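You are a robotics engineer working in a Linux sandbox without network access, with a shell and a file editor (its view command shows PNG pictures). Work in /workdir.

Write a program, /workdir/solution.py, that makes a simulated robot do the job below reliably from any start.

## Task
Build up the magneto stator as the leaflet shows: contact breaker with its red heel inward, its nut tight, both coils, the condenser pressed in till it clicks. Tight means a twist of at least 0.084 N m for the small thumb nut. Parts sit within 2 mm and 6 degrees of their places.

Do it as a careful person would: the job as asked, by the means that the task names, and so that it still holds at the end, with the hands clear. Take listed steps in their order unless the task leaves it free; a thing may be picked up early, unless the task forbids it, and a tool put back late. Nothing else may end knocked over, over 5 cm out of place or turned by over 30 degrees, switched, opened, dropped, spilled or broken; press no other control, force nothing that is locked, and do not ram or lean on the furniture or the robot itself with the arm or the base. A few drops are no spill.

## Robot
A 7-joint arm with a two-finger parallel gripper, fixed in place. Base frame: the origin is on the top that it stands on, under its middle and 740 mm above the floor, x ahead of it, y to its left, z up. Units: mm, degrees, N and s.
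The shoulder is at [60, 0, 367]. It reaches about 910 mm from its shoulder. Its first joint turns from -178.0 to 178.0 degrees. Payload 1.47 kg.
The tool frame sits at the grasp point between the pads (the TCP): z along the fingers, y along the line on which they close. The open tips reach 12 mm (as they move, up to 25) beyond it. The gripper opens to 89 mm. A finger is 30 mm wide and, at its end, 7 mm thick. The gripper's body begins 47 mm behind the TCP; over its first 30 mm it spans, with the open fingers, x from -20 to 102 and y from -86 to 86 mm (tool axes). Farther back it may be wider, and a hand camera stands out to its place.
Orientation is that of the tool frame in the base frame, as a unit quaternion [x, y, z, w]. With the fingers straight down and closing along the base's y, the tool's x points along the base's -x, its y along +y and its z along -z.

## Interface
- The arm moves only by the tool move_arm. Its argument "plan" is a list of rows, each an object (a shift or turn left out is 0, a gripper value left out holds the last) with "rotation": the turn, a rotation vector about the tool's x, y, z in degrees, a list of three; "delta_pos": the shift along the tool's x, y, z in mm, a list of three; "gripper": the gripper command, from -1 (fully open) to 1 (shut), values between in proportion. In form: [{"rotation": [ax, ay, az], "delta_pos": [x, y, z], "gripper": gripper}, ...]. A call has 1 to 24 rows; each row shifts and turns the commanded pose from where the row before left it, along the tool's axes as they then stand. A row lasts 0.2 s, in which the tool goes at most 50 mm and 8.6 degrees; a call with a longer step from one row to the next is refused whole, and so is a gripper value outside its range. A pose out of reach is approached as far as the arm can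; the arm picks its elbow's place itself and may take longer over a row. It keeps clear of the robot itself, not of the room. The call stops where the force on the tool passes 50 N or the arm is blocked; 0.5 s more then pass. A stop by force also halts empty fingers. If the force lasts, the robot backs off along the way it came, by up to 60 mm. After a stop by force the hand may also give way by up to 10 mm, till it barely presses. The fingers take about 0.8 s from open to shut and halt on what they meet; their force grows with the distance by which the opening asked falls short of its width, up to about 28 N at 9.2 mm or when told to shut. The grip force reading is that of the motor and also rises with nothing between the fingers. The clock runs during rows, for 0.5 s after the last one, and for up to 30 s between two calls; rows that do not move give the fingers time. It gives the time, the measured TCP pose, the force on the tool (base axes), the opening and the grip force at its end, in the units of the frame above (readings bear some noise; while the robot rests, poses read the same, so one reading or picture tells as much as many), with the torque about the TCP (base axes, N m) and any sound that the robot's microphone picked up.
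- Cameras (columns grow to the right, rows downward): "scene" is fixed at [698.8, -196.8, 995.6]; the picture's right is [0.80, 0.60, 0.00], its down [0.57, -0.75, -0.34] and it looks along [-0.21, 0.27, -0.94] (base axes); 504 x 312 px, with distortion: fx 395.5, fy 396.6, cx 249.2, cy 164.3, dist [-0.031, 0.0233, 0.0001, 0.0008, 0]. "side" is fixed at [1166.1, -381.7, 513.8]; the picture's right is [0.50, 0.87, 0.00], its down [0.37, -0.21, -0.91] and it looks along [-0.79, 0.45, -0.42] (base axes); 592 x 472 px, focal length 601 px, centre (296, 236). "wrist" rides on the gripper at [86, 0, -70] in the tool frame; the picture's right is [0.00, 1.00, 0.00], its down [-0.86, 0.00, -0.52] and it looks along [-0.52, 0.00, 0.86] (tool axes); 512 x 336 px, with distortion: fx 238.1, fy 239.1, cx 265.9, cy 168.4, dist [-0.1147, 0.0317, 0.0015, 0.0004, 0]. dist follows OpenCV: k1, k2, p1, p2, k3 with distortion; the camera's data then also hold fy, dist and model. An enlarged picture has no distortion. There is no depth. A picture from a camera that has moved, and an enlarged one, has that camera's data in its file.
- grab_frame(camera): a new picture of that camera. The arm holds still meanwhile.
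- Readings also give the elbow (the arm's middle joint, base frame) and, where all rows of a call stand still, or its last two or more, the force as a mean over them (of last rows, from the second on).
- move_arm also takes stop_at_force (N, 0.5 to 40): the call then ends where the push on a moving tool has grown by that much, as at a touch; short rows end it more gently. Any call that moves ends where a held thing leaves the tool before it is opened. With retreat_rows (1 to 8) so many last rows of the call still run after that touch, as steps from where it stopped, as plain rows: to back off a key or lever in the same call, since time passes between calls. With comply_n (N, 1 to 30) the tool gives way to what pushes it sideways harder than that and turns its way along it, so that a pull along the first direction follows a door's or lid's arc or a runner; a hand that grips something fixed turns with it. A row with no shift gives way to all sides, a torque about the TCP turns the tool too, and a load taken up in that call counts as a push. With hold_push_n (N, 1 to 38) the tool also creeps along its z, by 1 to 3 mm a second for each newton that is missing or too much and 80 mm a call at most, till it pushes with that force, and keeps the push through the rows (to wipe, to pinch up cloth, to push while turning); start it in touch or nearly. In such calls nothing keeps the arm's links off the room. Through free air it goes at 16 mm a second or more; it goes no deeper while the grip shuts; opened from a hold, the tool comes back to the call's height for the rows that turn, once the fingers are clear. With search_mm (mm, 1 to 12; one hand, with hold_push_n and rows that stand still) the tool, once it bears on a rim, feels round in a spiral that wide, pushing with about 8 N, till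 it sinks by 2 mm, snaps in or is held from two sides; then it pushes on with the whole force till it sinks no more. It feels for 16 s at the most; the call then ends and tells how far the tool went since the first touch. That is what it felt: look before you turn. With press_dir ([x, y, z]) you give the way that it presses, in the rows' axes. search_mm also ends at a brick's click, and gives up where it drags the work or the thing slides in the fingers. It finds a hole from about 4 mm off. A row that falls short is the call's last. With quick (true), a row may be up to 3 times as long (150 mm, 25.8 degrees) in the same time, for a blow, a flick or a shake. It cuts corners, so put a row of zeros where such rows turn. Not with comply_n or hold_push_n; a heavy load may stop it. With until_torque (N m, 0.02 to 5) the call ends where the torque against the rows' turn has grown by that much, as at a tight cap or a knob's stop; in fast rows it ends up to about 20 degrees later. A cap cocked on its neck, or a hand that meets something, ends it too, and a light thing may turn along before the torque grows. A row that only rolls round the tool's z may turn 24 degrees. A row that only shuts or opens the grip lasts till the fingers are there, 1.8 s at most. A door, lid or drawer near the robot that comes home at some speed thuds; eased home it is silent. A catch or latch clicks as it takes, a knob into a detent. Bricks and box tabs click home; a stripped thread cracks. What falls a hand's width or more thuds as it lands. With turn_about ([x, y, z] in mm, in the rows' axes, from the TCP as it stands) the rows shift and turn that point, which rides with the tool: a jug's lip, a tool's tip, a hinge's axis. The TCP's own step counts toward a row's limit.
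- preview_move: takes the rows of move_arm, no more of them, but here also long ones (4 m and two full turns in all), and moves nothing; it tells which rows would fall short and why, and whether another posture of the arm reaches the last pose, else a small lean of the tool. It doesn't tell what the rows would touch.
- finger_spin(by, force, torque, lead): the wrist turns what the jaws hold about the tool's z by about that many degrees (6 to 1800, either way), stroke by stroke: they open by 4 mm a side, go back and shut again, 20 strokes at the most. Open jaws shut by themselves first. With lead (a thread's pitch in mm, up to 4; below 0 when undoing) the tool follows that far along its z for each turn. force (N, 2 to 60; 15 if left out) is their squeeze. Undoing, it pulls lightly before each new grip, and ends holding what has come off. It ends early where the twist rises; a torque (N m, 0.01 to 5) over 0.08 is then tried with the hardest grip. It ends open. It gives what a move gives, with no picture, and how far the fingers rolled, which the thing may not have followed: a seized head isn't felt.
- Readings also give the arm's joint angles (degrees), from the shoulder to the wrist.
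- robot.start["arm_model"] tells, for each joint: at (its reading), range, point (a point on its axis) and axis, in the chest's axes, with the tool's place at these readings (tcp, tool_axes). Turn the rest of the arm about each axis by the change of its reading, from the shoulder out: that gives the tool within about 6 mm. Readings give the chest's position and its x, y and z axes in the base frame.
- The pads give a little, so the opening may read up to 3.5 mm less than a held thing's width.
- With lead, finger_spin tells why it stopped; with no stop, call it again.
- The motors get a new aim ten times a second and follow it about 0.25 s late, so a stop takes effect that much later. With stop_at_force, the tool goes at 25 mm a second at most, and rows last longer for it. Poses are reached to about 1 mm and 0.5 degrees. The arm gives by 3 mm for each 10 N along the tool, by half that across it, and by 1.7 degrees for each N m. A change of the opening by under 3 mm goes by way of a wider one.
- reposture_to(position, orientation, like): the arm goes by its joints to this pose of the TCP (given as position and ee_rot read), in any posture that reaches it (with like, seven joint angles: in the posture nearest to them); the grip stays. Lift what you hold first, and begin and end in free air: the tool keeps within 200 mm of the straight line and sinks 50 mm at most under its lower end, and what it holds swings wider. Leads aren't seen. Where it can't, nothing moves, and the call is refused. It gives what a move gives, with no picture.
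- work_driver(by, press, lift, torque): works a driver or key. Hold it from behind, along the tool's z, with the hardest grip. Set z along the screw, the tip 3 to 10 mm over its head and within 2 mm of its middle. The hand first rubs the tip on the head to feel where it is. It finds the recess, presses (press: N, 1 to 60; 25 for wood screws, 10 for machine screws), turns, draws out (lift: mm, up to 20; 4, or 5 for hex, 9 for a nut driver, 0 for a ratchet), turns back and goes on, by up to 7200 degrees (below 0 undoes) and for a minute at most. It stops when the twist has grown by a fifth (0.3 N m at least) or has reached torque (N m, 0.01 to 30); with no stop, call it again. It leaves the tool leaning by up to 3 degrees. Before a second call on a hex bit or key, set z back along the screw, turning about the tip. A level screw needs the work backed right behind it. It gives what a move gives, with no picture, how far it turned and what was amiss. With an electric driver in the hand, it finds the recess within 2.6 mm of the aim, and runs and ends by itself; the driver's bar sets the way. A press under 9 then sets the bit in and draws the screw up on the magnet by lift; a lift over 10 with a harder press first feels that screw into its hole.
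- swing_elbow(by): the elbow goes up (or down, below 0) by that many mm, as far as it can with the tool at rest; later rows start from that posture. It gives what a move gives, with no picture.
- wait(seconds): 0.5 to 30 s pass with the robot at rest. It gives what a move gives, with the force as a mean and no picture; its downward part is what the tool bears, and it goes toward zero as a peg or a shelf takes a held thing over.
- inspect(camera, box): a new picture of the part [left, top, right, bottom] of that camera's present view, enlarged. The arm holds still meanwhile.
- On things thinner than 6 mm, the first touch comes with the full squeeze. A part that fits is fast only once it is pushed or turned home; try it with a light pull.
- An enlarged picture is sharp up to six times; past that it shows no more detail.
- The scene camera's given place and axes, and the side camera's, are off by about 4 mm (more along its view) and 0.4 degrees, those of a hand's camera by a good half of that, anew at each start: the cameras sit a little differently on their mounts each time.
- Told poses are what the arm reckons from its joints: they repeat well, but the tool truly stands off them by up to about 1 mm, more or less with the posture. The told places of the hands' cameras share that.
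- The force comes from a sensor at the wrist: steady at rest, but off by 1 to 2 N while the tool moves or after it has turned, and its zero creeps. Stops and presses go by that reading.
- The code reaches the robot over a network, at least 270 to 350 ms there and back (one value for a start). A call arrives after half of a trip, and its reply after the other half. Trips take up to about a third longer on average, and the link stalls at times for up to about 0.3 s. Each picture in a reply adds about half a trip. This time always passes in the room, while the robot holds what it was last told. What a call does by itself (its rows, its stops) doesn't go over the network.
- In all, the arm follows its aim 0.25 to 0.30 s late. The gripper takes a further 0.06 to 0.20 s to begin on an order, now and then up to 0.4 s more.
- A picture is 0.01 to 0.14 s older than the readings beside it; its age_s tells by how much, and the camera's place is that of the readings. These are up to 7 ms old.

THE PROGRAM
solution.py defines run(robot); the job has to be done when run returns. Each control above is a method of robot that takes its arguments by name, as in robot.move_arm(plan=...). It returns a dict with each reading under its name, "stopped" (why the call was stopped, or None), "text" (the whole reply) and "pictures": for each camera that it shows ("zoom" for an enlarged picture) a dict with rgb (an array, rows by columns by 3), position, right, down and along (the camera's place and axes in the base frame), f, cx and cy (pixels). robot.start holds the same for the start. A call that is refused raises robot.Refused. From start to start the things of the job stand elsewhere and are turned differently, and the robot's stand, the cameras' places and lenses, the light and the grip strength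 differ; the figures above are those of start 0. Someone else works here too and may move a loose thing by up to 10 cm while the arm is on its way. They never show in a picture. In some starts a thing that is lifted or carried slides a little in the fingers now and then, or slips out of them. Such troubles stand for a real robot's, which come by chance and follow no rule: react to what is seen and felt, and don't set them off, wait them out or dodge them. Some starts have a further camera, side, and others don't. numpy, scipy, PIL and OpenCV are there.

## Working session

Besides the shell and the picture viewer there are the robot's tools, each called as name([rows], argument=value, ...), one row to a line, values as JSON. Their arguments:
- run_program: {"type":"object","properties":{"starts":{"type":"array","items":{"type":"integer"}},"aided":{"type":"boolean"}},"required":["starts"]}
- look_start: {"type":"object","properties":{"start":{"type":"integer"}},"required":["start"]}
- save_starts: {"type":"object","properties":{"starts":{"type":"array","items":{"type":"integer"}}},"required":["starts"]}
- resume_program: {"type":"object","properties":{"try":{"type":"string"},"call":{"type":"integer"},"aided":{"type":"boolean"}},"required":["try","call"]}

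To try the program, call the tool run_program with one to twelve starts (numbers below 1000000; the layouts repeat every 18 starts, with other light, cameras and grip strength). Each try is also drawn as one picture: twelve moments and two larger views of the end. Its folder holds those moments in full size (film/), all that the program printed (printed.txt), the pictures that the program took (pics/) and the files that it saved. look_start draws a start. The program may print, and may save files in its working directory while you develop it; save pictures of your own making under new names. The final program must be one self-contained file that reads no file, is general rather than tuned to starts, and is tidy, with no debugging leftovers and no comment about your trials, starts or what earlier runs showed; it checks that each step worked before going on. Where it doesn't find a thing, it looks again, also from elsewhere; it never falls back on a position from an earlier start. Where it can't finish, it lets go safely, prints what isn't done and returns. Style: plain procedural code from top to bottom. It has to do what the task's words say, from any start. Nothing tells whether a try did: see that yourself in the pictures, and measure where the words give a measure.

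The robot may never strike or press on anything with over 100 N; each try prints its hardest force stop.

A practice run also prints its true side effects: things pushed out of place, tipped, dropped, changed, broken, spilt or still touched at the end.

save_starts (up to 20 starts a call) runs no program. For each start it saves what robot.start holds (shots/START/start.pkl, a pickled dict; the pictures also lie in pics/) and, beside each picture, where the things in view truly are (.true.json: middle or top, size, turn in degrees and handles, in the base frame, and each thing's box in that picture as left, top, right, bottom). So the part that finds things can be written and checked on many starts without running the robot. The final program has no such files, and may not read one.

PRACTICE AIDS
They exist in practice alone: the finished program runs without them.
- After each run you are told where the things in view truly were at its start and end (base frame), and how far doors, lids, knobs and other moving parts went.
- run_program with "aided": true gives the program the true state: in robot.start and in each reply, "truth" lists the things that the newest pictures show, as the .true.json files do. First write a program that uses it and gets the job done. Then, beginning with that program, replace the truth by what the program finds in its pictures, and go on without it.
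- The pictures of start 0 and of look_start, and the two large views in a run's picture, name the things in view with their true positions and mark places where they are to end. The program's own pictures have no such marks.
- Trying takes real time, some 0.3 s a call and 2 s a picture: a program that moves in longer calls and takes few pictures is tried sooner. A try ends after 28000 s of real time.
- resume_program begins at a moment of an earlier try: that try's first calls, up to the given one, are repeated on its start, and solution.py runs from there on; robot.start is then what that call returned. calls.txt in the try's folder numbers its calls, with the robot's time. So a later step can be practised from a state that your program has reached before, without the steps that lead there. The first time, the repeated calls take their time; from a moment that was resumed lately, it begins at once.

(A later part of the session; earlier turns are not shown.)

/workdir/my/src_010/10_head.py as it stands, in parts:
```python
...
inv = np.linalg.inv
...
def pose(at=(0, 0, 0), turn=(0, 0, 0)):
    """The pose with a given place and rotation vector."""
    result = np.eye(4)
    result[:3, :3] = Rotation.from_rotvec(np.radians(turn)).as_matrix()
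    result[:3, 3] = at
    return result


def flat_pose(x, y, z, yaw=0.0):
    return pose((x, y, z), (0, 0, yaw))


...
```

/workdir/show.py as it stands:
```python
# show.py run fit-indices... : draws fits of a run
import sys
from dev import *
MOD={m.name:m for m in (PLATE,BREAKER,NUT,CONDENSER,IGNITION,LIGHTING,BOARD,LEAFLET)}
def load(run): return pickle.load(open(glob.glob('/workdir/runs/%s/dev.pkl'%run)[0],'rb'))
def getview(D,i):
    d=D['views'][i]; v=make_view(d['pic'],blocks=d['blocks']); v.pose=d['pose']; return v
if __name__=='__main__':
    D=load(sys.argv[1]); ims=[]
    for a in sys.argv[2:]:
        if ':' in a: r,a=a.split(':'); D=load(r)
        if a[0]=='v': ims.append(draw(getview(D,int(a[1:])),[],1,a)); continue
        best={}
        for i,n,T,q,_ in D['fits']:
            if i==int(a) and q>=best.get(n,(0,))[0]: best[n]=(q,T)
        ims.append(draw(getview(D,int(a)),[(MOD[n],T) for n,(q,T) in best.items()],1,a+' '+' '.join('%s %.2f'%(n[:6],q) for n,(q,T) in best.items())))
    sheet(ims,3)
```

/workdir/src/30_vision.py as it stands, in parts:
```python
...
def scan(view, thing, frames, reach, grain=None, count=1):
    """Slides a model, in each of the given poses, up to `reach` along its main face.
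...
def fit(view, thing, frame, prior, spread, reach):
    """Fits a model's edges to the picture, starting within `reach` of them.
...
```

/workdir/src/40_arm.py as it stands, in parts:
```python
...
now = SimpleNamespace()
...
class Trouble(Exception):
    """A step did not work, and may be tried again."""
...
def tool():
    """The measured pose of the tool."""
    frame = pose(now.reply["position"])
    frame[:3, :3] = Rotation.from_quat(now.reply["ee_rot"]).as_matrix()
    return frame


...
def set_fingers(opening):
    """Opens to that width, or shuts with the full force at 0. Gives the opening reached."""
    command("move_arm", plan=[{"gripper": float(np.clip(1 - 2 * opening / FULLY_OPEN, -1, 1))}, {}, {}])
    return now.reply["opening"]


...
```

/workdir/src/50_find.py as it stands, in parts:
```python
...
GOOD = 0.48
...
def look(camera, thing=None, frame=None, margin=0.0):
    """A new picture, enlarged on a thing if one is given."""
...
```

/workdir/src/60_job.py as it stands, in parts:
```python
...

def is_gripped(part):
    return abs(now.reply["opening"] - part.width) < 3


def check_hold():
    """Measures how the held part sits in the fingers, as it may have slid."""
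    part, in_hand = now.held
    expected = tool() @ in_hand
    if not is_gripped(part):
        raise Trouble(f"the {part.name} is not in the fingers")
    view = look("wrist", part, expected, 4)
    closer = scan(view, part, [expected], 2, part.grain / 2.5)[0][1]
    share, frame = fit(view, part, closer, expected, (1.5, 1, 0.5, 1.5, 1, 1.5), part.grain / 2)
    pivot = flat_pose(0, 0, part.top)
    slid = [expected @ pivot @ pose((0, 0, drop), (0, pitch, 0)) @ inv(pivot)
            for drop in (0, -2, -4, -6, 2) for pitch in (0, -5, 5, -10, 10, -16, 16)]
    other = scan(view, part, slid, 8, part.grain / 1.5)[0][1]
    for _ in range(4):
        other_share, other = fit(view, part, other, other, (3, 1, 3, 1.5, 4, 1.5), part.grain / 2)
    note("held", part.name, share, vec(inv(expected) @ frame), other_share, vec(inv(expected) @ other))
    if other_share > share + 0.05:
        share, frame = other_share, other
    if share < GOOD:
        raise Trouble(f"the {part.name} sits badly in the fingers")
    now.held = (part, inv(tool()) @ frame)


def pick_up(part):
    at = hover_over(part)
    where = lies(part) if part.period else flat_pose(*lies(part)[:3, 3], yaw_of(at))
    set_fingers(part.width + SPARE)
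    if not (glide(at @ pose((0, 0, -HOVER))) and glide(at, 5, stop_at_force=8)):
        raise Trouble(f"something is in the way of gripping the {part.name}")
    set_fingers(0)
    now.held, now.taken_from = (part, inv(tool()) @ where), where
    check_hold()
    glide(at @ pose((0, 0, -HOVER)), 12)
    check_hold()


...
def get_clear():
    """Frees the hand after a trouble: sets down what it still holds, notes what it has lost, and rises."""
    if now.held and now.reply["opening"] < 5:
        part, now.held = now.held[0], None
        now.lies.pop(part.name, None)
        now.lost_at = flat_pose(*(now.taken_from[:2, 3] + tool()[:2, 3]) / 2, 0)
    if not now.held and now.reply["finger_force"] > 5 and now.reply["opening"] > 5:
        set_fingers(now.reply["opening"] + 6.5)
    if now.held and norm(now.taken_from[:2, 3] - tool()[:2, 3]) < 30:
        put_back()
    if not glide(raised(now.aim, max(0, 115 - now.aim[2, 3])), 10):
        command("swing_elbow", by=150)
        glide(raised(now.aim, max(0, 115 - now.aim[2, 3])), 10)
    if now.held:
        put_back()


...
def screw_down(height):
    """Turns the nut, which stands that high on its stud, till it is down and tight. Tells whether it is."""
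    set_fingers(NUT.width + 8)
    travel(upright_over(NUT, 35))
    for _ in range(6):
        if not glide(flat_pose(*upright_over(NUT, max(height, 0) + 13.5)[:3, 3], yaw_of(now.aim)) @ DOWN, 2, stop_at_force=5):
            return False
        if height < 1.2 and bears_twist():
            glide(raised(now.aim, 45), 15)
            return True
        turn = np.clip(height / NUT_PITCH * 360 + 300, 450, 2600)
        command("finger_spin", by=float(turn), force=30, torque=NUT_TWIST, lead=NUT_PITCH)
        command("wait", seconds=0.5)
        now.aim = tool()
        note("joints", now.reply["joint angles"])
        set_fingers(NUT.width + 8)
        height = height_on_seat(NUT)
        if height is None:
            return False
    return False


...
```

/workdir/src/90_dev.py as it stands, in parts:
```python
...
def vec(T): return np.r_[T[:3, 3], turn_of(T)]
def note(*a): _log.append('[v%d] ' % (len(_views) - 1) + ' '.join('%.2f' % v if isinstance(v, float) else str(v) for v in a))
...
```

run_program(starts=[14,18,20,21,23,25,26,28,31,33,34,35], aided=true)

```text
start 14: the program ran to its end; ended at 229 s after 175 calls; force stops 0; side effects: none; picture: runs/011_start14/film.png
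truly, at the start (base frame, mm): stator plate middle [453.0, 178.0, 26.0], turned -125.0 degrees; ignition coil middle [723.0, 355.0, 30.0], turned 42.0 degrees; lighting coil middle [405.0, 24.0, 30.0], turned 29.0 degrees; contact breaker middle [607.0, 310.0, 32.0], turned -128.0 degrees; small thumb nut middle [657.0, 257.0, 31.0], turned -136.0 degrees; condenser middle [373.0, -10.0, 34.0], turned -146.0 degrees; stator leaflet middle [661.0, -56.0, 133.0], turned -127.0 degrees; stator fittings board middle [348.0, 2.0, 10.0], turned -141.0 degrees
truly, at the end (base frame, mm): stator plate middle [452.0, 178.0, 26.0], turned -125.0 degrees; ignition coil middle [723.0, 355.0, 30.0], turned 42.0 degrees; lighting coil middle [405.0, 24.0, 30.0], turned 29.0 degrees; contact breaker middle [430.0, 193.0, 36.0], turned -126.0 degrees; small thumb nut middle [422.0, 189.0, 56.0], turned 43.0 degrees; condenser middle [373.0, -10.0, 34.0], turned -146.0 degrees; stator fittings board middle [348.0, 2.0, 10.0], turned -141.0 degrees; stator parts board middle [654.0, 310.0, 14.0], turned -136.0 degrees; stator leaflet middle [661.0, -56.0, 133.0], turned -127.0 degrees
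Not done: thumb nut, condenser, ignition coil, lighting coil (finger_spin was refused: 2322.98884281765 is not a number from -1800 to 1800).

start 18: the program ran to its end; ended at 191 s after 141 calls; force stops 0; side effects: none; picture: runs/011_start18/film.png
truly, at the start (base frame, mm): stator plate middle [507.0, -23.0, 26.0], turned 74.0 degrees; ignition coil middle [183.0, 130.0, 30.0], turned 158.0 degrees; lighting coil middle [747.0, 148.0, 30.0], turned 160.0 degrees; contact breaker middle [296.0, 50.0, 32.0], turned 9.0 degrees; small thumb nut middle [295.0, 123.0, 31.0], turned 1.0 degrees; condenser middle [646.0, 71.0, 34.0], turned 173.0 degrees; stator leaflet middle [434.0, 336.0, 133.0], turned 2.0 degrees; stator parts board middle [261.0, 82.0, 14.0], turned 2.0 degrees; stator fittings board middle [719.0, 107.0, 10.0], turned -13.0 degrees
truly, at the end (base frame, mm): stator plate middle [507.0, -23.0, 26.0], turned 74.0 degrees; ignition coil middle [183.0, 130.0, 30.0], turned 158.0 degrees; lighting coil middle [747.0, 148.0, 30.0], turned 160.0 degrees; contact breaker middle [533.0, -31.0, 36.0], turned 73.0 degrees; small thumb nut middle [539.0, -24.0, 56.0], turned -30.0 degrees; condenser middle [646.0, 71.0, 34.0], turned 173.0 degrees; stator fittings board middle [719.0, 107.0, 10.0], turned -13.0 degrees; stator parts board middle [261.0, 82.0, 14.0], turned 2.0 degrees; stator leaflet middle [434.0, 336.0, 133.0], turned 2.0 degrees
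Not done: thumb nut, condenser, ignition coil, lighting coil (finger_spin was refused: 2475.573734945613 is not a number from -1800 to 1800).

start 20: the program ran to its end; ended at 201 s after 145 calls; force stops 0; side effects: none; picture: runs/011_start20/film.png
truly, at the start (base frame, mm): stator plate middle [452.0, 175.0, 26.0], turned 112.0 degrees; ignition coil middle [153.0, 247.0, 30.0], turned 113.0 degrees; lighting coil middle [711.0, 306.0, 30.0], turned -3.0 degrees; contact breaker middle [242.0, 213.0, 32.0], turned 2.0 degrees; small thumb nut middle [250.0, 285.0, 31.0], turned -6.0 degrees; condenser middle [671.0, 225.0, 34.0], turned 1.0 degrees
truly, at the end (base frame, mm): stator plate middle [452.0, 175.0, 26.0], turned 112.0 degrees; ignition coil middle [153.0, 247.0, 30.0], turned 113.0 degrees; lighting coil middle [711.0, 306.0, 30.0], turned -3.0 degrees; contact breaker middle [477.0, 185.0, 36.0], turned 112.0 degrees; small thumb nut middle [478.0, 194.0, 56.0], turned 136.0 degrees; condenser middle [671.0, 225.0, 34.0], turned 1.0 degrees; stator fittings board middle [676.0, 260.0, 10.0], turned -3.0 degrees; stator parts board middle [211.0, 249.0, 14.0], turned -6.0 degrees; stator leaflet middle [505.0, 516.0, 133.0], turned -9.0 degrees
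Not done: thumb nut, condenser, ignition coil, lighting coil (finger_spin was refused: 2600.0 is not a number from -1800 to 1800).

start 21: the program ran to its end; ended at 211 s after 148 calls; force stops 0; side effects: none; picture: runs/011_start21/film.png
truly, at the start (base frame, mm): stator plate middle [510.0, 131.0, 26.0], turned 58.0 degrees; ignition coil middle [215.0, 234.0, 30.0], turned -36.0 degrees; lighting coil middle [785.0, 259.0, 30.0], turned 80.0 degrees; contact breaker middle [303.0, 150.0, 32.0], turned -6.0 degrees; small thumb nut middle [321.0, 220.0, 31.0], turned -14.0 degrees; condenser middle [732.0, 156.0, 34.0], turned -19.0 degrees; stator parts board middle [277.0, 190.0, 14.0], turned -14.0 degrees; stator leaflet middle [400.0, 437.0, 133.0], turned 2.0 degrees
truly, at the end (base frame, mm): stator plate middle [510.0, 131.0, 26.0], turned 58.0 degrees; ignition coil middle [215.0, 234.0, 30.0], turned -36.0 degrees; lighting coil middle [785.0, 259.0, 30.0], turned 80.0 degrees; contact breaker middle [533.0, 117.0, 36.0], turned 56.0 degrees; small thumb nut middle [540.0, 121.0, 56.0], turned 134.0 degrees; condenser middle [732.0, 156.0, 34.0], turned -19.0 degrees; stator fittings board middle [751.0, 198.0, 10.0], turned -10.0 degrees; stator parts board middle [277.0, 190.0, 14.0], turned -14.0 degrees; stator leaflet middle [400.0, 437.0, 133.0], turned 2.0 degrees
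Not done: thumb nut, condenser, ignition coil, lighting coil (finger_spin was refused: 2217.3343112488665 is not a number from -1800 to 1800).

start 23: the program ran to its end; ended at 206 s after 150 calls; force stops 0; side effects: none; picture: runs/011_start23/film.png
truly, at the start (base frame, mm): stator plate middle [510.0, 107.0, 26.0], turned 12.0 degrees; ignition coil middle [250.0, 197.0, 30.0], turned -169.0 degrees; lighting coil middle [772.0, 112.0, 30.0], turned 53.0 degrees; contact breaker middle [320.0, 135.0, 32.0], turned 15.0 degrees; small thumb nut middle [311.0, 207.0, 31.0], turned 7.0 degrees; condenser middle [703.0, 209.0, 34.0], turned -18.0 degrees; stator parts board middle [281.0, 163.0, 14.0], turned 8.0 degrees; stator leaflet middle [645.0, 384.0, 133.0], turned 8.0 degrees
truly, at the end (base frame, mm): stator plate middle [510.0, 107.0, 26.0], turned 12.0 degrees; ignition coil middle [250.0, 197.0, 30.0], turned -169.0 degrees; lighting coil middle [772.0, 112.0, 30.0], turned 53.0 degrees; contact breaker middle [516.0, 80.0, 36.0], turned 12.0 degrees; small thumb nut middle [525.0, 78.0, 56.0], turned 139.0 degrees; condenser middle [703.0, 209.0, 34.0], turned -18.0 degrees; stator fittings board middle [710.0, 146.0, 10.0], turned -5.0 degrees; stator parts board middle [281.0, 163.0, 14.0], turned 8.0 degrees; stator leaflet middle [645.0, 384.0, 133.0], turned 8.0 degrees
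Not done: thumb nut, condenser, ignition coil, lighting coil (finger_spin was refused: 2600.0 is not a number from -1800 to 1800).

start 25: the program ran to its end; ended at 205 s after 146 calls; force stops 0; side effects: none; picture: runs/011_start25/film.png
truly, at the start (base frame, mm): stator plate middle [192.0, 439.0, 26.0], turned -93.0 degrees; ignition coil middle [254.0, 711.0, 30.0], turned -37.0 degrees; lighting coil middle [295.0, 159.0, 30.0], turned 176.0 degrees; contact breaker middle [190.0, 644.0, 32.0], turned -110.0 degrees; small thumb nut middle [254.0, 609.0, 31.0], turned -118.0 degrees; condenser middle [236.0, 136.0, 34.0], turned -78.0 degrees; stator parts board middle [234.0, 659.0, 14.0], turned -118.0 degrees
truly, at the end (base frame, mm): stator plate middle [192.0, 439.0, 26.0], turned -93.0 degrees; ignition coil middle [254.0, 711.0, 30.0], turned -37.0 degrees; lighting coil middle [295.0, 159.0, 30.0], turned 176.0 degrees; contact breaker middle [166.0, 441.0, 36.0], turned -93.0 degrees; small thumb nut middle [161.0, 433.0, 56.0], turned -106.0 degrees; condenser middle [236.0, 136.0, 34.0], turned -78.0 degrees; stator parts board middle [234.0, 659.0, 14.0], turned -118.0 degrees; stator fittings board middle [248.0, 205.0, 10.0], turned -104.0 degrees; stator leaflet middle [502.0, 330.0, 133.0], turned -88.0 degrees
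Not done: thumb nut, condenser, ignition coil, lighting coil (finger_spin was refused: 2259.619548371972 is not a number from -1800 to 1800).

start 26: the program ran to its end; ended at 193 s after 146 calls; force stops 0; side effects: none; picture: runs/011_start26/film.png
truly, at the start (base frame, mm): stator plate middle [212.0, 444.0, 26.0], turned 30.0 degrees; ignition coil middle [13.0, 267.0, 30.0], turned 8.0 degrees; lighting coil middle [444.0, 590.0, 30.0], turned 171.0 degrees; contact breaker middle [141.0, 280.0, 32.0], turned 49.0 degrees; small thumb nut middle [94.0, 335.0, 31.0], turned 41.0 degrees; condenser middle [423.0, 677.0, 34.0], turned 117.0 degrees; stator fittings board middle [380.0, 599.0, 10.0], turned 46.0 degrees
truly, at the end (base frame, mm): stator plate middle [212.0, 444.0, 26.0], turned 30.0 degrees; ignition coil middle [13.0, 267.0, 30.0], turned 8.0 degrees; lighting coil middle [444.0, 590.0, 30.0], turned 171.0 degrees; contact breaker middle [226.0, 421.0, 36.0], turned 30.0 degrees; small thumb nut middle [235.0, 421.0, 56.0], turned -154.0 degrees; condenser middle [423.0, 677.0, 34.0], turned 117.0 degrees; stator leaflet middle [72.0, 595.0, 133.0], turned 49.0 degrees; stator parts board middle [94.0, 282.0, 14.0], turned 41.0 degrees; stator fittings board middle [380.0, 599.0, 10.0], turned 46.0 degrees
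Not done: thumb nut, condenser, ignition coil, lighting coil (finger_spin was refused: 2193.4110702339394 is not a number from -1800 to 1800).

start 28: the program ran to its end; ended at 191 s after 145 calls; force stops 0; side effects: none; picture: runs/011_start28/film.png
truly, at the start (base frame, mm): stator plate middle [463.0, 107.0, 26.0], turned -16.0 degrees; ignition coil middle [211.0, 280.0, 30.0], turned 80.0 degrees; lighting coil middle [666.0, 173.0, 30.0], turned -83.0 degrees; contact breaker middle [288.0, 170.0, 32.0], turned 0.0 degrees; small thumb nut middle [299.0, 242.0, 31.0], turned -8.0 degrees; condenser middle [765.0, 169.0, 34.0], turned 37.0 degrees; stator parts board middle [259.0, 207.0, 14.0], turned -8.0 degrees; stator fittings board middle [679.0, 219.0, 10.0], turned 1.0 degrees; stator leaflet middle [398.0, 427.0, 133.0], turned 2.0 degrees
truly, at the end (base frame, mm): stator plate middle [463.0, 107.0, 26.0], turned -16.0 degrees; ignition coil middle [211.0, 280.0, 30.0], turned 80.0 degrees; lighting coil middle [666.0, 173.0, 30.0], turned -83.0 degrees; contact breaker middle [456.0, 81.0, 36.0], turned -17.0 degrees; small thumb nut middle [462.0, 75.0, 56.0], turned 141.0 degrees; condenser middle [765.0, 169.0, 34.0], turned 37.0 degrees; stator parts board middle [259.0, 207.0, 14.0], turned -8.0 degrees; stator fittings board middle [679.0, 219.0, 10.0], turned 1.0 degrees; stator leaflet middle [398.0, 427.0, 133.0], turned 2.0 degrees
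Not done: thumb nut, condenser, ignition coil, lighting coil (finger_spin was refused: 2332.880385951624 is not a number from -1800 to 1800).

start 31: the program ran to its end; ended at 207 s after 151 calls; force stops 0; side effects: none; picture: runs/011_start31/film.png
truly, at the start (base frame, mm): stator plate middle [474.0, -97.0, 26.0], turned 97.0 degrees; ignition coil middle [205.0, 93.0, 30.0], turned 103.0 degrees; lighting coil middle [648.0, 41.0, 30.0], turned -84.0 degrees; contact breaker middle [277.0, 37.0, 32.0], turned 17.0 degrees; small thumb nut middle [266.0, 108.0, 31.0], turned 9.0 degrees; condenser middle [586.0, 105.0, 34.0], turned -13.0 degrees; stator leaflet middle [475.0, 310.0, 133.0], turned -9.0 degrees; stator fittings board middle [669.0, 54.0, 10.0], turned -4.0 degrees; stator parts board middle [237.0, 63.0, 14.0], turned 9.0 degrees
truly, at the end (base frame, mm): stator plate middle [474.0, -97.0, 26.0], turned 97.0 degrees; ignition coil middle [205.0, 93.0, 30.0], turned 103.0 degrees; lighting coil middle [648.0, 41.0, 30.0], turned -84.0 degrees; contact breaker middle [501.0, -94.0, 36.0], turned 95.0 degrees; small thumb nut middle [504.0, -85.0, 56.0], turned -90.0 degrees; condenser middle [586.0, 105.0, 34.0], turned -13.0 degrees; stator fittings board middle [669.0, 54.0, 10.0], turned -4.0 degrees; stator parts board middle [237.0, 63.0, 14.0], turned 9.0 degrees; stator leaflet middle [475.0, 310.0, 133.0], turned -9.0 degrees
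Not done: thumb nut, condenser, ignition coil, lighting coil (finger_spin was refused: 2458.4178257720923 is not a number from -1800 to 1800).

start 33: the program ran to its end; ended at 200 s after 148 calls; force stops 0; side effects: none; picture: runs/011_start33/film.png
truly, at the start (base frame, mm): stator plate middle [466.0, 131.0, 26.0], turned 101.0 degrees; ignition coil middle [211.0, 10.0, 30.0], turned 119.0 degrees; lighting coil middle [701.0, 90.0, 30.0], turned 150.0 degrees; contact breaker middle [299.0, 64.0, 32.0], turned 24.0 degrees; small thumb nut middle [279.0, 134.0, 31.0], turned 16.0 degrees; condenser middle [614.0, 40.0, 34.0], turned -166.0 degrees; stator leaflet middle [449.0, 331.0, 133.0], turned -3.0 degrees; stator parts board middle [257.0, 86.0, 14.0], turned 16.0 degrees
truly, at the end (base frame, mm): stator plate middle [466.0, 132.0, 26.0], turned 101.0 degrees; ignition coil middle [211.0, 10.0, 30.0], turned 119.0 degrees; lighting coil middle [701.0, 90.0, 30.0], turned 150.0 degrees; contact breaker middle [492.0, 136.0, 36.0], turned 100.0 degrees; small thumb nut middle [494.0, 145.0, 56.0], turned -3.0 degrees; condenser middle [614.0, 40.0, 34.0], turned -166.0 degrees; stator leaflet middle [449.0, 331.0, 133.0], turned -3.0 degrees; stator fittings board middle [678.0, 99.0, 10.0], turned -8.0 degrees; stator parts board middle [257.0, 86.0, 14.0], turned 16.0 degrees
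Not done: thumb nut, condenser, ignition coil, lighting coil (finger_spin was refused: 2555.640485450215 is not a number from -1800 to 1800).

start 34: the program ran to its end; ended at 564 s after 485 calls; force stops 0; side effects: none; picture: runs/011_start34/film.png
truly, at the start (base frame, mm): stator plate middle [456.0, -250.0, 26.0], turned 128.0 degrees; ignition coil middle [274.0, -55.0, 30.0], turned 52.0 degrees; lighting coil middle [605.0, -516.0, 30.0], turned 8.0 degrees; contact breaker middle [252.0, -184.0, 32.0], turned -47.0 degrees; small thumb nut middle [311.0, -142.0, 31.0], turned -55.0 degrees; condenser middle [508.0, -447.0, 34.0], turned -112.0 degrees; stator leaflet middle [665.0, -159.0, 133.0], turned -38.0 degrees; stator parts board middle [259.0, -137.0, 14.0], turned -55.0 degrees
truly, at the end (base frame, mm): stator plate middle [456.0, -250.0, 26.0], turned 128.0 degrees; ignition coil middle [274.0, -55.0, 30.0], turned 52.0 degrees; lighting coil middle [605.0, -516.0, 30.0], turned 8.0 degrees; contact breaker middle [477.0, -233.0, 36.0], turned 127.0 degrees; small thumb nut middle [323.0, -140.0, 27.0], turned -78.0 degrees; condenser middle [508.0, -447.0, 34.0], turned -112.0 degrees; stator parts board middle [259.0, -137.0, 14.0], turned -55.0 degrees; stator leaflet middle [665.0, -159.0, 133.0], turned -38.0 degrees
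Not done: thumb nut, condenser, ignition coil, lighting coil (the thumb nut does not stay put).

start 35: the program ran to its end; ended at 210 s after 151 calls; force stops 0; side effects: none; picture: runs/011_start35/film.png
truly, at the start (base frame, mm): stator plate middle [463.0, 116.0, 26.0], turned 73.0 degrees; ignition coil middle [224.0, 107.0, 30.0], turned 24.0 degrees; lighting coil middle [696.0, 111.0, 30.0], turned 115.0 degrees; contact breaker middle [299.0, 108.0, 32.0], turned 10.0 degrees; small thumb nut middle [298.0, 181.0, 31.0], turned 2.0 degrees; condenser middle [624.0, 229.0, 34.0], turned 141.0 degrees
truly, at the end (base frame, mm): stator plate middle [463.0, 116.0, 26.0], turned 73.0 degrees; ignition coil middle [224.0, 107.0, 30.0], turned 24.0 degrees; lighting coil middle [696.0, 111.0, 30.0], turned 115.0 degrees; contact breaker middle [489.0, 108.0, 36.0], turned 72.0 degrees; small thumb nut middle [495.0, 114.0, 56.0], turned 151.0 degrees; condenser middle [624.0, 229.0, 34.0], turned 141.0 degrees; stator fittings board middle [685.0, 171.0, 10.0], turned -4.0 degrees; stator parts board middle [264.0, 140.0, 14.0], turned 2.0 degrees; stator leaflet middle [425.0, 422.0, 133.0], turned -6.0 degrees
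Not done: thumb nut, condenser, ignition coil, lighting coil (finger_spin was refused: 2423.0087854242647 is not a number from -1800 to 1800).
```

```bash
cd /workdir; sed -i 's/450, 2600)/450, 1800)/' src/60_job.py
sed -n '/grip thumb/,$p' runs/011_start34/dev.txt | cut -c1-170 | sed -n '8,24p'; grep 'TRUTH\|search' runs/011_start34/dev.txt | head -6 | cut -c1-200; echo; grep -h 'height\|\] on ' runs/011_start*/dev.txt | awk '!s[$2 $3 $4 FILENAME]++ || NR%5==0' | cut -c1-130 | head -14; grep -h 'mounting' runs/011_start*/dev.txt | head -4; grep -c 'left the tool' runs/011_*/dev.txt | tr '\n' ' ' | sed 's/runs.011_start//g; s/.dev.txt//g'
```

```text
  > move_a1 t91 p[311.9, -142.9, 112.6] F[-0.1, 0.1, 0.0] Tz-0.01 op25.6/0  
  > move_a11 t94 p[311.9, -142.0, 57.5] F[0.1, 0.5, -0.1] Tz0.0 op25.6/0  
  > move_a3 t96 p[311.7, -142.1, 57.5] F[0.0, 0.4, 0.2] Tz0.01 op12.8/28  
[v22] held thumb nut 0.69 [-0.1  -0.65  0.09 -0.35 -0.03  0.06] 0.69 [ 0.   -0.67  0.2  -0.41 -0.03  0.25]
  > move_a5 t99 p[311.7, -141.8, 112.1] F[0.1, 0.4, 0.0] Tz0.0 op0.0/15  
[v22] TROUBLE the thumb nut is not in the fingers
  > move_a1 t100 p[311.7, -141.8, 111.8] F[0.0, 0.5, -0.2] Tz0.0 op0.0/23 stopped in row 1: the held thing left the tool; the commanded pose is now the measured one 
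[v22] TROUBLE the part has slipped out of the fingers
  > move_a1 t101 p[311.5, -142.0, 114.9] F[0.2, 0.5, -0.1] Tz0.0 op0.0/23  
[v24] TRUTH [('ignition ', [274.0, -55.0, 30.0], 52.0, 0), ('lighting ', [605.0, -516.0, 30.0], 8.0, 0), ('contact b', [477.0, -233.0, 36.0], 127.0, 0), ('small thu', [32
  > move_a3 t104 p[311.6, -142.1, 114.9] F[0.3, 0.5, -0.3] Tz-0.01 op60.4/0  
[v29] search thumb nut [0.3, 0.27, 0.36, 0.28] [ 323.37 -133.84   19.91    0.03   -0.02    1.79]
  > repost t112 p[311.9, -141.7, 219.8] F[0.5, 0.4, -0.3] Tz0.0 op60.4/0  
  > wait t113 p[311.9, -141.8, 219.8] F[0.5, 0.3, -0.5] Tz0.0 op60.4/0  
[v34] search thumb nut [0.44, 0.38, 0.32, 0.42] [258.68 -38.83   0.01   0.03   0.01   0.75]
  > repost t120 p[311.6, -142.0, 220.1] F[0.8, 0.6, -0.2] Tz0.0 op60.4/0  
  > wait t121 p[311.6, -142.0, 220.0] F[0.6, 0.6, -0.4] Tz0.0 op60.4/0  
[v24] TRUTH [('ignition ', [274.0, -55.0, 30.0], 52.0, 0), ('lighting ', [605.0, -516.0, 30.0], 8.0, 0), ('contact b', [477.0, -233.0, 36.0], 127.0, 0), ('small thu', [323.0, -140.0, 27.0], -78.0, 90)
[v29] search thumb nut [0.3, 0.27, 0.36, 0.28] [ 323.37 -133.84   19.91    0.03   -0.02    1.79]
[v34] search thumb nut [0.44, 0.38, 0.32, 0.42] [258.68 -38.83   0.01   0.03   0.01   0.75]
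[v39] search thumb nut [0.28, 0.29, 0.32, 0.33] [268.21 -48.86  20.05   0.11  -0.04  -9.06]
[v44] search thumb nut [0.38, 0.39, 0.42, 0.24] [ 324.76 -139.42   19.98   -0.02    0.02   -6.03]
[v53] search thumb nut [0.35, 0.21, 0.36, 0.24] [ 322.86 -141.36   20.11    0.05    0.07    1.35]

[v19] on contact breaker [-1.07 -2.36 -0.61] 1.55 False
[v26] height contact breaker 0.83 [-0.13  0.07  0.1  -0.17  0.07 -1.06] [0.81, 0.83, 0.38, 0.25, 0.29, 0.22]
[v35] on thumb nut [-0.18  0.3   3.8 ] 0.13 False
[v37] height thumb nut 0.73 [-0.3   0.17  4.02 -0.07 -0.07 -0.  ] [0.27, 0.35, 0.73, 0.73]
[v19] height contact breaker 0.84 [ 0.1  -0.31  0.4  -0.29 -0.23 -0.3 ] [0.83, 0.84, 0.36, 0.26, 0.25, 0.22]
[v42] height thumb nut 0.83 [-0.14  0.05  4.23  0.09 -0.28 -0.06] [0.2, 0.27, 0.83, 0.83]
[v36] height thumb nut 0.79 [ 0.17 -0.03  4.57 -0.12 -0.15 -0.01] [0.19, 0.24, 0.79, 0.79]
[v33] on thumb nut [ 0.09 -0.15  4.12] 0.17 False
[v19] on contact breaker [2.13 0.76 0.56] 0.76 False
[v40] height thumb nut 0.65 [-0.22  0.25  4.66 -0.11 -0.28 -0.05] [0.18, 0.28, 0.34, 0.65]
[v33] height thumb nut 0.77 [-0.38  0.13  3.94 -0.01 -0.27 -0.04] [0.24, 0.41, 0.77, 0.77]
[v19] height contact breaker 0.81 [-0.08 -0.21  0.08 -0.05 -0.09 -0.17] [0.81, 0.39, 0.27, 0.29, 0.23, 0.25]
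[v42] height thumb nut 0.82 [-0.33 -0.    3.68  0.05 -0.12 -0.02] [0.28, 0.41, 0.82, 0.82]
[v34] height thumb nut 0.79 [-0.27 -0.16  3.8   0.18 -0.13 -0.01] [0.3, 0.41, 0.79, 0.79]
[v8] mounting [-3.27 -1.1  -1.67  0.1  -0.06 -0.04] 0.39 [-0.58 -1.35  0.  ]
[v8] mounting [ 0.79 -2.68  0.15  0.06  0.02 -0.  ] 0.54 [-0.94  0.69  0.  ]
[v10] mounting [-1.93 -0.04  2.32  0.02 -0.07 -0.  ] 0.47 [ 1.   -0.16  0.  ]
[v13] mounting [ 0.74 -0.8  -0.94  0.18  0.06  0.04] 0.49 [-1.4  -0.47  0.  ]
14:0 18:0 20:0 21:0 23:0 25:0 26:0 28:0 31:0 33:0 34:1 35:0 
```

```bash
cd /workdir; for s in 14 18 20 21 23 25 26 28 31 33 34 35; do grep -B3 '\] on contact' runs/011_start$s/dev.txt | grep -v '^  >' | sed "s/^/$s /; s/contact breaker//" | cut -c1-135 | grep 'held\| on '; done
```

```text
14 [v19] held  0.68 [ 0.14  0.44 -0.26  0.19 -0.24  0.  ] 0.74 [ 2.03  0.54 -1.97  0.23 -1.37 -0.21]
14 [v19] on  [-1.07 -2.36 -0.61] 1.55 False
14 [v24] held  0.69 [-0.37  0.19  1.07 -0.11 -2.56 -0.15] 0.82 [-0.3  -0.04  1.69 -1.45 -4.3  -0.16]
14 [v24] on  [-0.8  -1.43  2.89] 4.68 False
18 [v17] held  0.72 [-0.1  -0.29 -0.13  0.34  0.05 -0.16] 0.71 [-1.95 -0.18 -1.83  0.46  1.29 -0.18]
18 [v17] on  [-0.1  -0.25  2.8 ] 0.42 False
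20 [v19] held  0.63 [-0.06 -0.45  0.11 -0.22 -0.01  0.04] 0.49 [ 6.13 -0.11 -4.96  0.29 -3.86 -0.23]
20 [v19] on  [-0.12  0.28  1.11] 0.24 False
21 [v22] held  0.67 [ 0.34  0.22  0.03  0.15 -0.14  0.19] 0.68 [ 2.28  0.36 -1.73  0.61 -1.43  0.25]
21 [v22] on  [-0.38  0.84  2.98] 0.38 False
23 [v19] held  0.71 [-0.01  0.33  0.1   0.59 -0.19 -0.1 ] 0.71 [-0.1   0.35  0.19  0.67 -0.14 -0.07]
23 [v19] on  [2.13 0.76 0.56] 0.76 False
25 [v20] held  0.73 [-0.33 -0.33 -0.01  0.23  0.66  0.05] 0.62 [-3.19 -0.14 -2.71  1.1   5.33  0.28]
25 [v20] on  [0.02 0.39 3.42] 0.52 False
26 [v17] held  0.70 [ 0.06  0.27 -0.14 -0.2  -0.11 -0.04] 0.66 [ 2.82  0.48 -2.43  0.6  -2.04 -0.05]
26 [v17] on  [0.04 0.05 1.62] 0.14 False
28 [v17] held  0.76 [ 0.09 -0.12 -0.04  0.   -0.11  0.09] 0.77 [ 2.09  0.06 -1.94  0.6  -1.62  0.  ]
28 [v17] on  [-0.03 -0.1   2.95] 0.14 False
31 [v23] held  0.71 [-0.09 -0.26  0.08 -0.04  0.17 -0.02] 0.66 [-3.33 -0.03 -2.74  1.04  4.83  0.18]
31 [v23] on  [ 0.15 -0.15  3.62] 0.23 False
33 [v19] held  0.69 [ 0.03 -0.37 -0.04  0.13 -0.18 -0.04] 0.70 [-1.94 -0.31 -1.98  0.29  1.27 -0.08]
33 [v19] on  [0.14 0.32 2.69] 0.38 False
34 [v17] held  0.73 [ 0.25  0.19 -0.09  0.1   0.48  0.14] 0.72 [-1.83  0.2  -2.13  0.01  2.08  0.52]
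34 [v17] on  [0.08 0.05 3.04] 0.48 False
35 [v21] held  0.65 [ 0.18 -0.13  0.11  0.32 -0.18  0.36] 0.61 [ 1.47 -0.09 -0.96  0.47 -0.89  0.17]
35 [v21] on  [-0.13  0.65  1.06] 0.37 False
```

```bash
cd /workdir
python3 - <<'E'
s=open('/workdir/src/60_job.py').read()
a=s.index("def check_hold():"); b=s.index("def pick_up(part):")
s=s[:a]+'''def seen_in_hand(view, part, expected, just_gripped):
    """The pose of a held part. Gripping may shift it sideways; later it may sink and tilt between the pads."""
    pivot = flat_pose(0, 0, part.top - 4)
    slid = [expected @ pivot @ pose((0, 0, drop), (0, pitch, 0)) @ inv(pivot)
            for drop in (0, -1.2, -2.4, -3.6, -5, -6.5, 1.2, 2.4) for pitch in (0, -4, 4, -9, 9, -15, 15)]
    likely = ([expected], 2.5, (1.5, 1, 0.4, 1.5, 0.7, 1.5)) if just_gripped else (slid, 1, (0.3, 0.5, 2, 1, 2, 0.7))
    best = (0.0, expected)
    for frames, reach, spread in (likely, (slid, 8, (2, 1, 3, 1.5, 5, 1.5))):
        frame = scan(view, part, frames, reach, part.grain / 2)[0][1]
        for _ in range(2):
            share, frame = fit(view, part, frame, expected, spread, part.grain)
        if share > best[0] + 0.08:
            best = (share, frame)
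        if share > 0.6:
            break
    return best


def check_hold(just_gripped=False):
    """Makes sure that the part is still held, and measures how it sits in the fingers."""
    part, in_hand = now.held
    expected = tool() @ in_hand
    if abs(now.reply["opening"] - part.width) > 3:
        raise Trouble(f"the {part.name} is not in the fingers")
    share, frame = seen_in_hand(look("wrist", part, expected, 4), part, expected, just_gripped)
    note("held", part.name, share, vec(inv(expected) @ frame))
    if share < GOOD:
        raise Trouble(f"the {part.name} sits badly in the fingers")
    now.held = (part, inv(tool()) @ frame)


'''+s[b:]
s=s.replace('''def is_gripped(part):
    return abs(now.reply["opening"] - part.width) < 3


''','')
s=s.replace("now.taken_from = (part, inv(tool()) @ where), where\n    check_hold()","now.taken_from = (part, inv(tool()) @ where), where\n    check_hold(just_gripped=True)")
s=s.replace('''        part, now.held = now.held[0], None
''','''        part, now.held = now.held[0], None
        set_fingers(60)
''')
open('/workdir/src/60_job.py','w').write(s)
E
cat > t6.py <<'E'
# replays the in-hand measurements of runs
import sys,re
from show import *
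for run in sys.argv[1:]:
    D=load(run); txt=open(f'runs/{run}/dev.txt').read(); last=None; out=''
    for i,n in re.findall(r'\[v(\d+)\] held ([a-z ]+?) \d',txt):
        i=int(i); d=D['views'][i]; v=getview(D,i); th=MOD[n]
        if n!=last: cam=inv(v.pose)@d['tool']@d['held'][1]; out+='\n'+run[9:]+' '+n[:7]
        ex=v.pose@cam; s,F=seen_in_hand(v,th,ex,n!=last); e=vec(inv(ex)@F); cam=inv(v.pose)@F; last=n
        out+=' %.2f[%.1f %.1f %.1f p%.1f]'%(s,*e[:3],e[4])
    print(out,end='')
E
python3 t6.py 011_start14 011_start23 011_start21 011_start33 010_start2 010_start13 010_start14
```

```text
14 contact 0.82[0.0 0.1 -0.2 p0.2] 0.81[0.2 -0.0 -0.2 p-0.2] 0.79[0.0 0.0 -0.0 p0.0] 0.80[0.0 -0.0 -0.0 p-0.1] 0.68[0.2 0.0 -0.1 p-0.3] 0.79[-0.1 -0.0 0.1 p0.2] 0.80[-0.0 0.0 0.0 p-0.1] 0.85[0.9 -0.1 0.7 p-4.8]
14 thumb n 0.71[0.2 0.2 0.1 p0.0] 0.69[0.1 -0.0 0.0 p-0.1] 0.75[0.0 0.0 -0.7 p-0.1] 0.75[-0.0 -0.0 -0.0 p0.0] 0.78[-0.1 -0.0 -0.2 p0.0]
23 contact 0.81[0.3 -0.2 0.1 p0.3] 0.80[0.1 -0.1 -0.1 p0.0] 0.78[0.1 0.1 -0.1 p-0.3] 0.79[0.1 -0.1 -0.0 p-0.1] 0.68[-0.0 0.0 -0.0 p0.0]
23 thumb n 0.68[-0.1 0.5 0.3 p-0.2] 0.68[-0.0 0.1 -0.0 p0.3] 0.69[0.2 -0.0 0.2 p-0.2] 0.72[0.0 -0.0 0.0 p0.0] 0.74[0.1 0.0 0.2 p-0.1]
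21 contact 0.81[-0.0 -0.4 -0.1 p-0.1] 0.81[0.2 0.0 -0.1 p-0.2] 0.80[0.1 -0.0 -0.1 p-0.0] 0.80[0.1 -0.0 -0.1 p-0.1] 0.67[0.0 0.0 -0.1 p-0.1]
21 thumb n 0.75[0.4 -0.0 0.2 p-0.2] 0.70[-0.0 0.0 -0.0 p0.0] 0.66[0.0 0.0 0.1 p0.1] 0.67[0.0 -0.0 0.0 p-0.1] 0.67[0.0 -0.1 -0.1 p0.2]
33 contact 0.83[0.3 -0.5 -0.2 p-0.1] 0.79[-0.1 -0.0 -0.1 p-0.1] 0.81[-0.2 -0.0 -0.2 p0.3] 0.82[-0.1 0.0 -0.2 p0.1] 0.69[0.0 0.0 -0.0 p-0.0]
33 thumb n 0.70[0.4 0.0 -0.1 p0.3] 0.72[-0.2 -0.0 -0.1 p0.3] 0.72[0.0 0.0 0.0 p-0.1] 0.71[0.0 -0.0 0.0 p0.0] 0.71[-0.1 -0.0 -0.0 p0.3]
2 contact 0.84[0.3 0.2 -0.2 p0.2] 0.83[0.1 -0.0 -0.1 p-0.3] 0.93[-0.0 -0.0 0.0 p0.3] 0.91[0.1 0.0 -0.0 p-0.5]
2 thumb n 0.77[0.1 0.2 0.3 p-0.1] 0.79[0.1 -0.0 0.1 p0.1] 0.83[-0.0 0.0 0.1 p0.3] 0.81[-0.0 0.0 -0.0 p0.0]
2 condens 0.81[-0.2 1.2 0.4 p-0.1] 0.81[0.2 -0.0 0.1 p-0.1] 0.76[-0.1 -0.0 -0.1 p-0.1] 0.78[-0.0 -0.0 -0.0 p-0.0]
2 ignitio 0.97[-0.8 0.4 -0.1 p-0.9] 0.68[0.4 -0.0 0.9 p-1.0] 0.72[0.4 -0.0 1.1 p-1.1] 0.85[-0.1 -0.0 -0.2 p-0.0]
2 lightin 0.82[-0.2 -1.4 0.1 p-0.2] 0.67[0.1 0.0 0.2 p-0.2] 0.86[0.1 0.0 -3.5 p-0.2] 0.88[-0.0 0.1 -0.0 p0.2] 0.92[-0.0 0.1 0.1 p0.0] 0.90[0.0 -0.1 0.0 p-0.1]
13 contact 0.81[0.3 -1.4 -0.2 p-0.3] 0.82[-0.1 0.0 -0.1 p0.1] 0.94[-0.1 -0.1 -0.1 p-0.1] 0.81[-0.4 -0.0 -1.4 p2.4]
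13 thumb n 0.73[-0.3 0.5 0.2 p-0.2] 0.71[0.0 -0.0 0.0 p-0.0] 0.82[-0.1 -0.0 0.0 p0.2] 0.77[0.0 0.0 0.1 p-0.0]
13 condens 0.70[-0.1 0.2 0.2 p-0.3] 0.74[0.2 -0.1 0.1 p-0.1] 0.76[-0.1 -0.0 -0.2 p-0.1] 0.71[-0.1 0.0 -0.1 p-0.0]
13 ignitio 0.77[0.0 1.0 0.2 p0.3] 0.69[0.0 0.1 0.1 p-0.1] 0.73[-0.0 -0.2 -0.1 p0.1] 0.66[0.0 -0.1 -0.0 p0.0]
13 lightin 0.86[-0.5 -0.2 0.2 p-0.1] 0.70[0.1 0.0 0.2 p-0.1] 0.88[0.6 0.1 -9.6 p-0.8] 0.89[0.1 0.0 0.1 p-0.0] 0.90[0.1 0.1 0.1 p-0.1] 0.91[0.1 0.0 0.1 p0.0]
14 contact 0.81[0.1 0.2 -0.1 p0.1] 0.79[0.2 -0.0 -0.2 p-0.2] 0.80[-0.1 0.0 0.1 p0.1] 0.80[0.0 -0.0 -0.0 p-0.0]
14 thumb n 0.70[-0.6 -0.7 0.3 p0.1] 0.63[-0.1 0.1 -3.4 p0.5] 0.77[0.4 0.7 0.1 p-0.6] 0.76[0.1 0.1 0.1 p-0.0]
14 condens 0.71[-0.1 0.6 0.2 p-0.3] 0.76[0.1 -0.0 0.2 p0.1] 0.71[0.1 -0.0 -0.0 p-0.1] 0.73[0.0 0.0 0.0 p0.0]
14 ignitio 0.70[1.0 2.8 0.2 p-0.8] 0.61[-0.1 -0.1 0.2 p0.4]
```

```bash
cd /workdir; ls; ls src; wc -l src/*; cat build.sh
```

```text
__pycache__
build.sh
bundle.py
col0.py
dev.py
fit0.py
fit1.py
fit2.py
fit3.py
fit4.py
fit5.py
fit6.py
kin0.py
lib0.py
lib1.py
mont.py
my
pics
rect.py
runs
shots
show.py
solution.py
src
start0
t1.py
t2.py
t3.py
t4.py
t4b.py
t5.py
t6.py
truth.py
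10_head.py
20_models.py
30_vision.py
40_arm.py
50_find.py
60_job.py
90_dev.py
91_truth.py
95_exp.py
   59 src/10_head.py
  147 src/20_models.py
  187 src/30_vision.py
  191 src/40_arm.py
  186 src/50_find.py
  360 src/60_job.py
   35 src/90_dev.py
   12 src/91_truth.py
   39 src/95_exp.py
 1216 total
#!/bin/bash
# build.sh final | dev | truth
cd /workdir
case $1 in
 final) cat src/[1-8]*.py > solution.py;;
 dev) cat src/[1-8]*.py src/90_dev.py > solution.py;;
 truth) cat src/[1-8]*.py src/90_dev.py src/91_truth.py > solution.py;;
esac
python3 -m py_compile solution.py && wc -l solution.py
```

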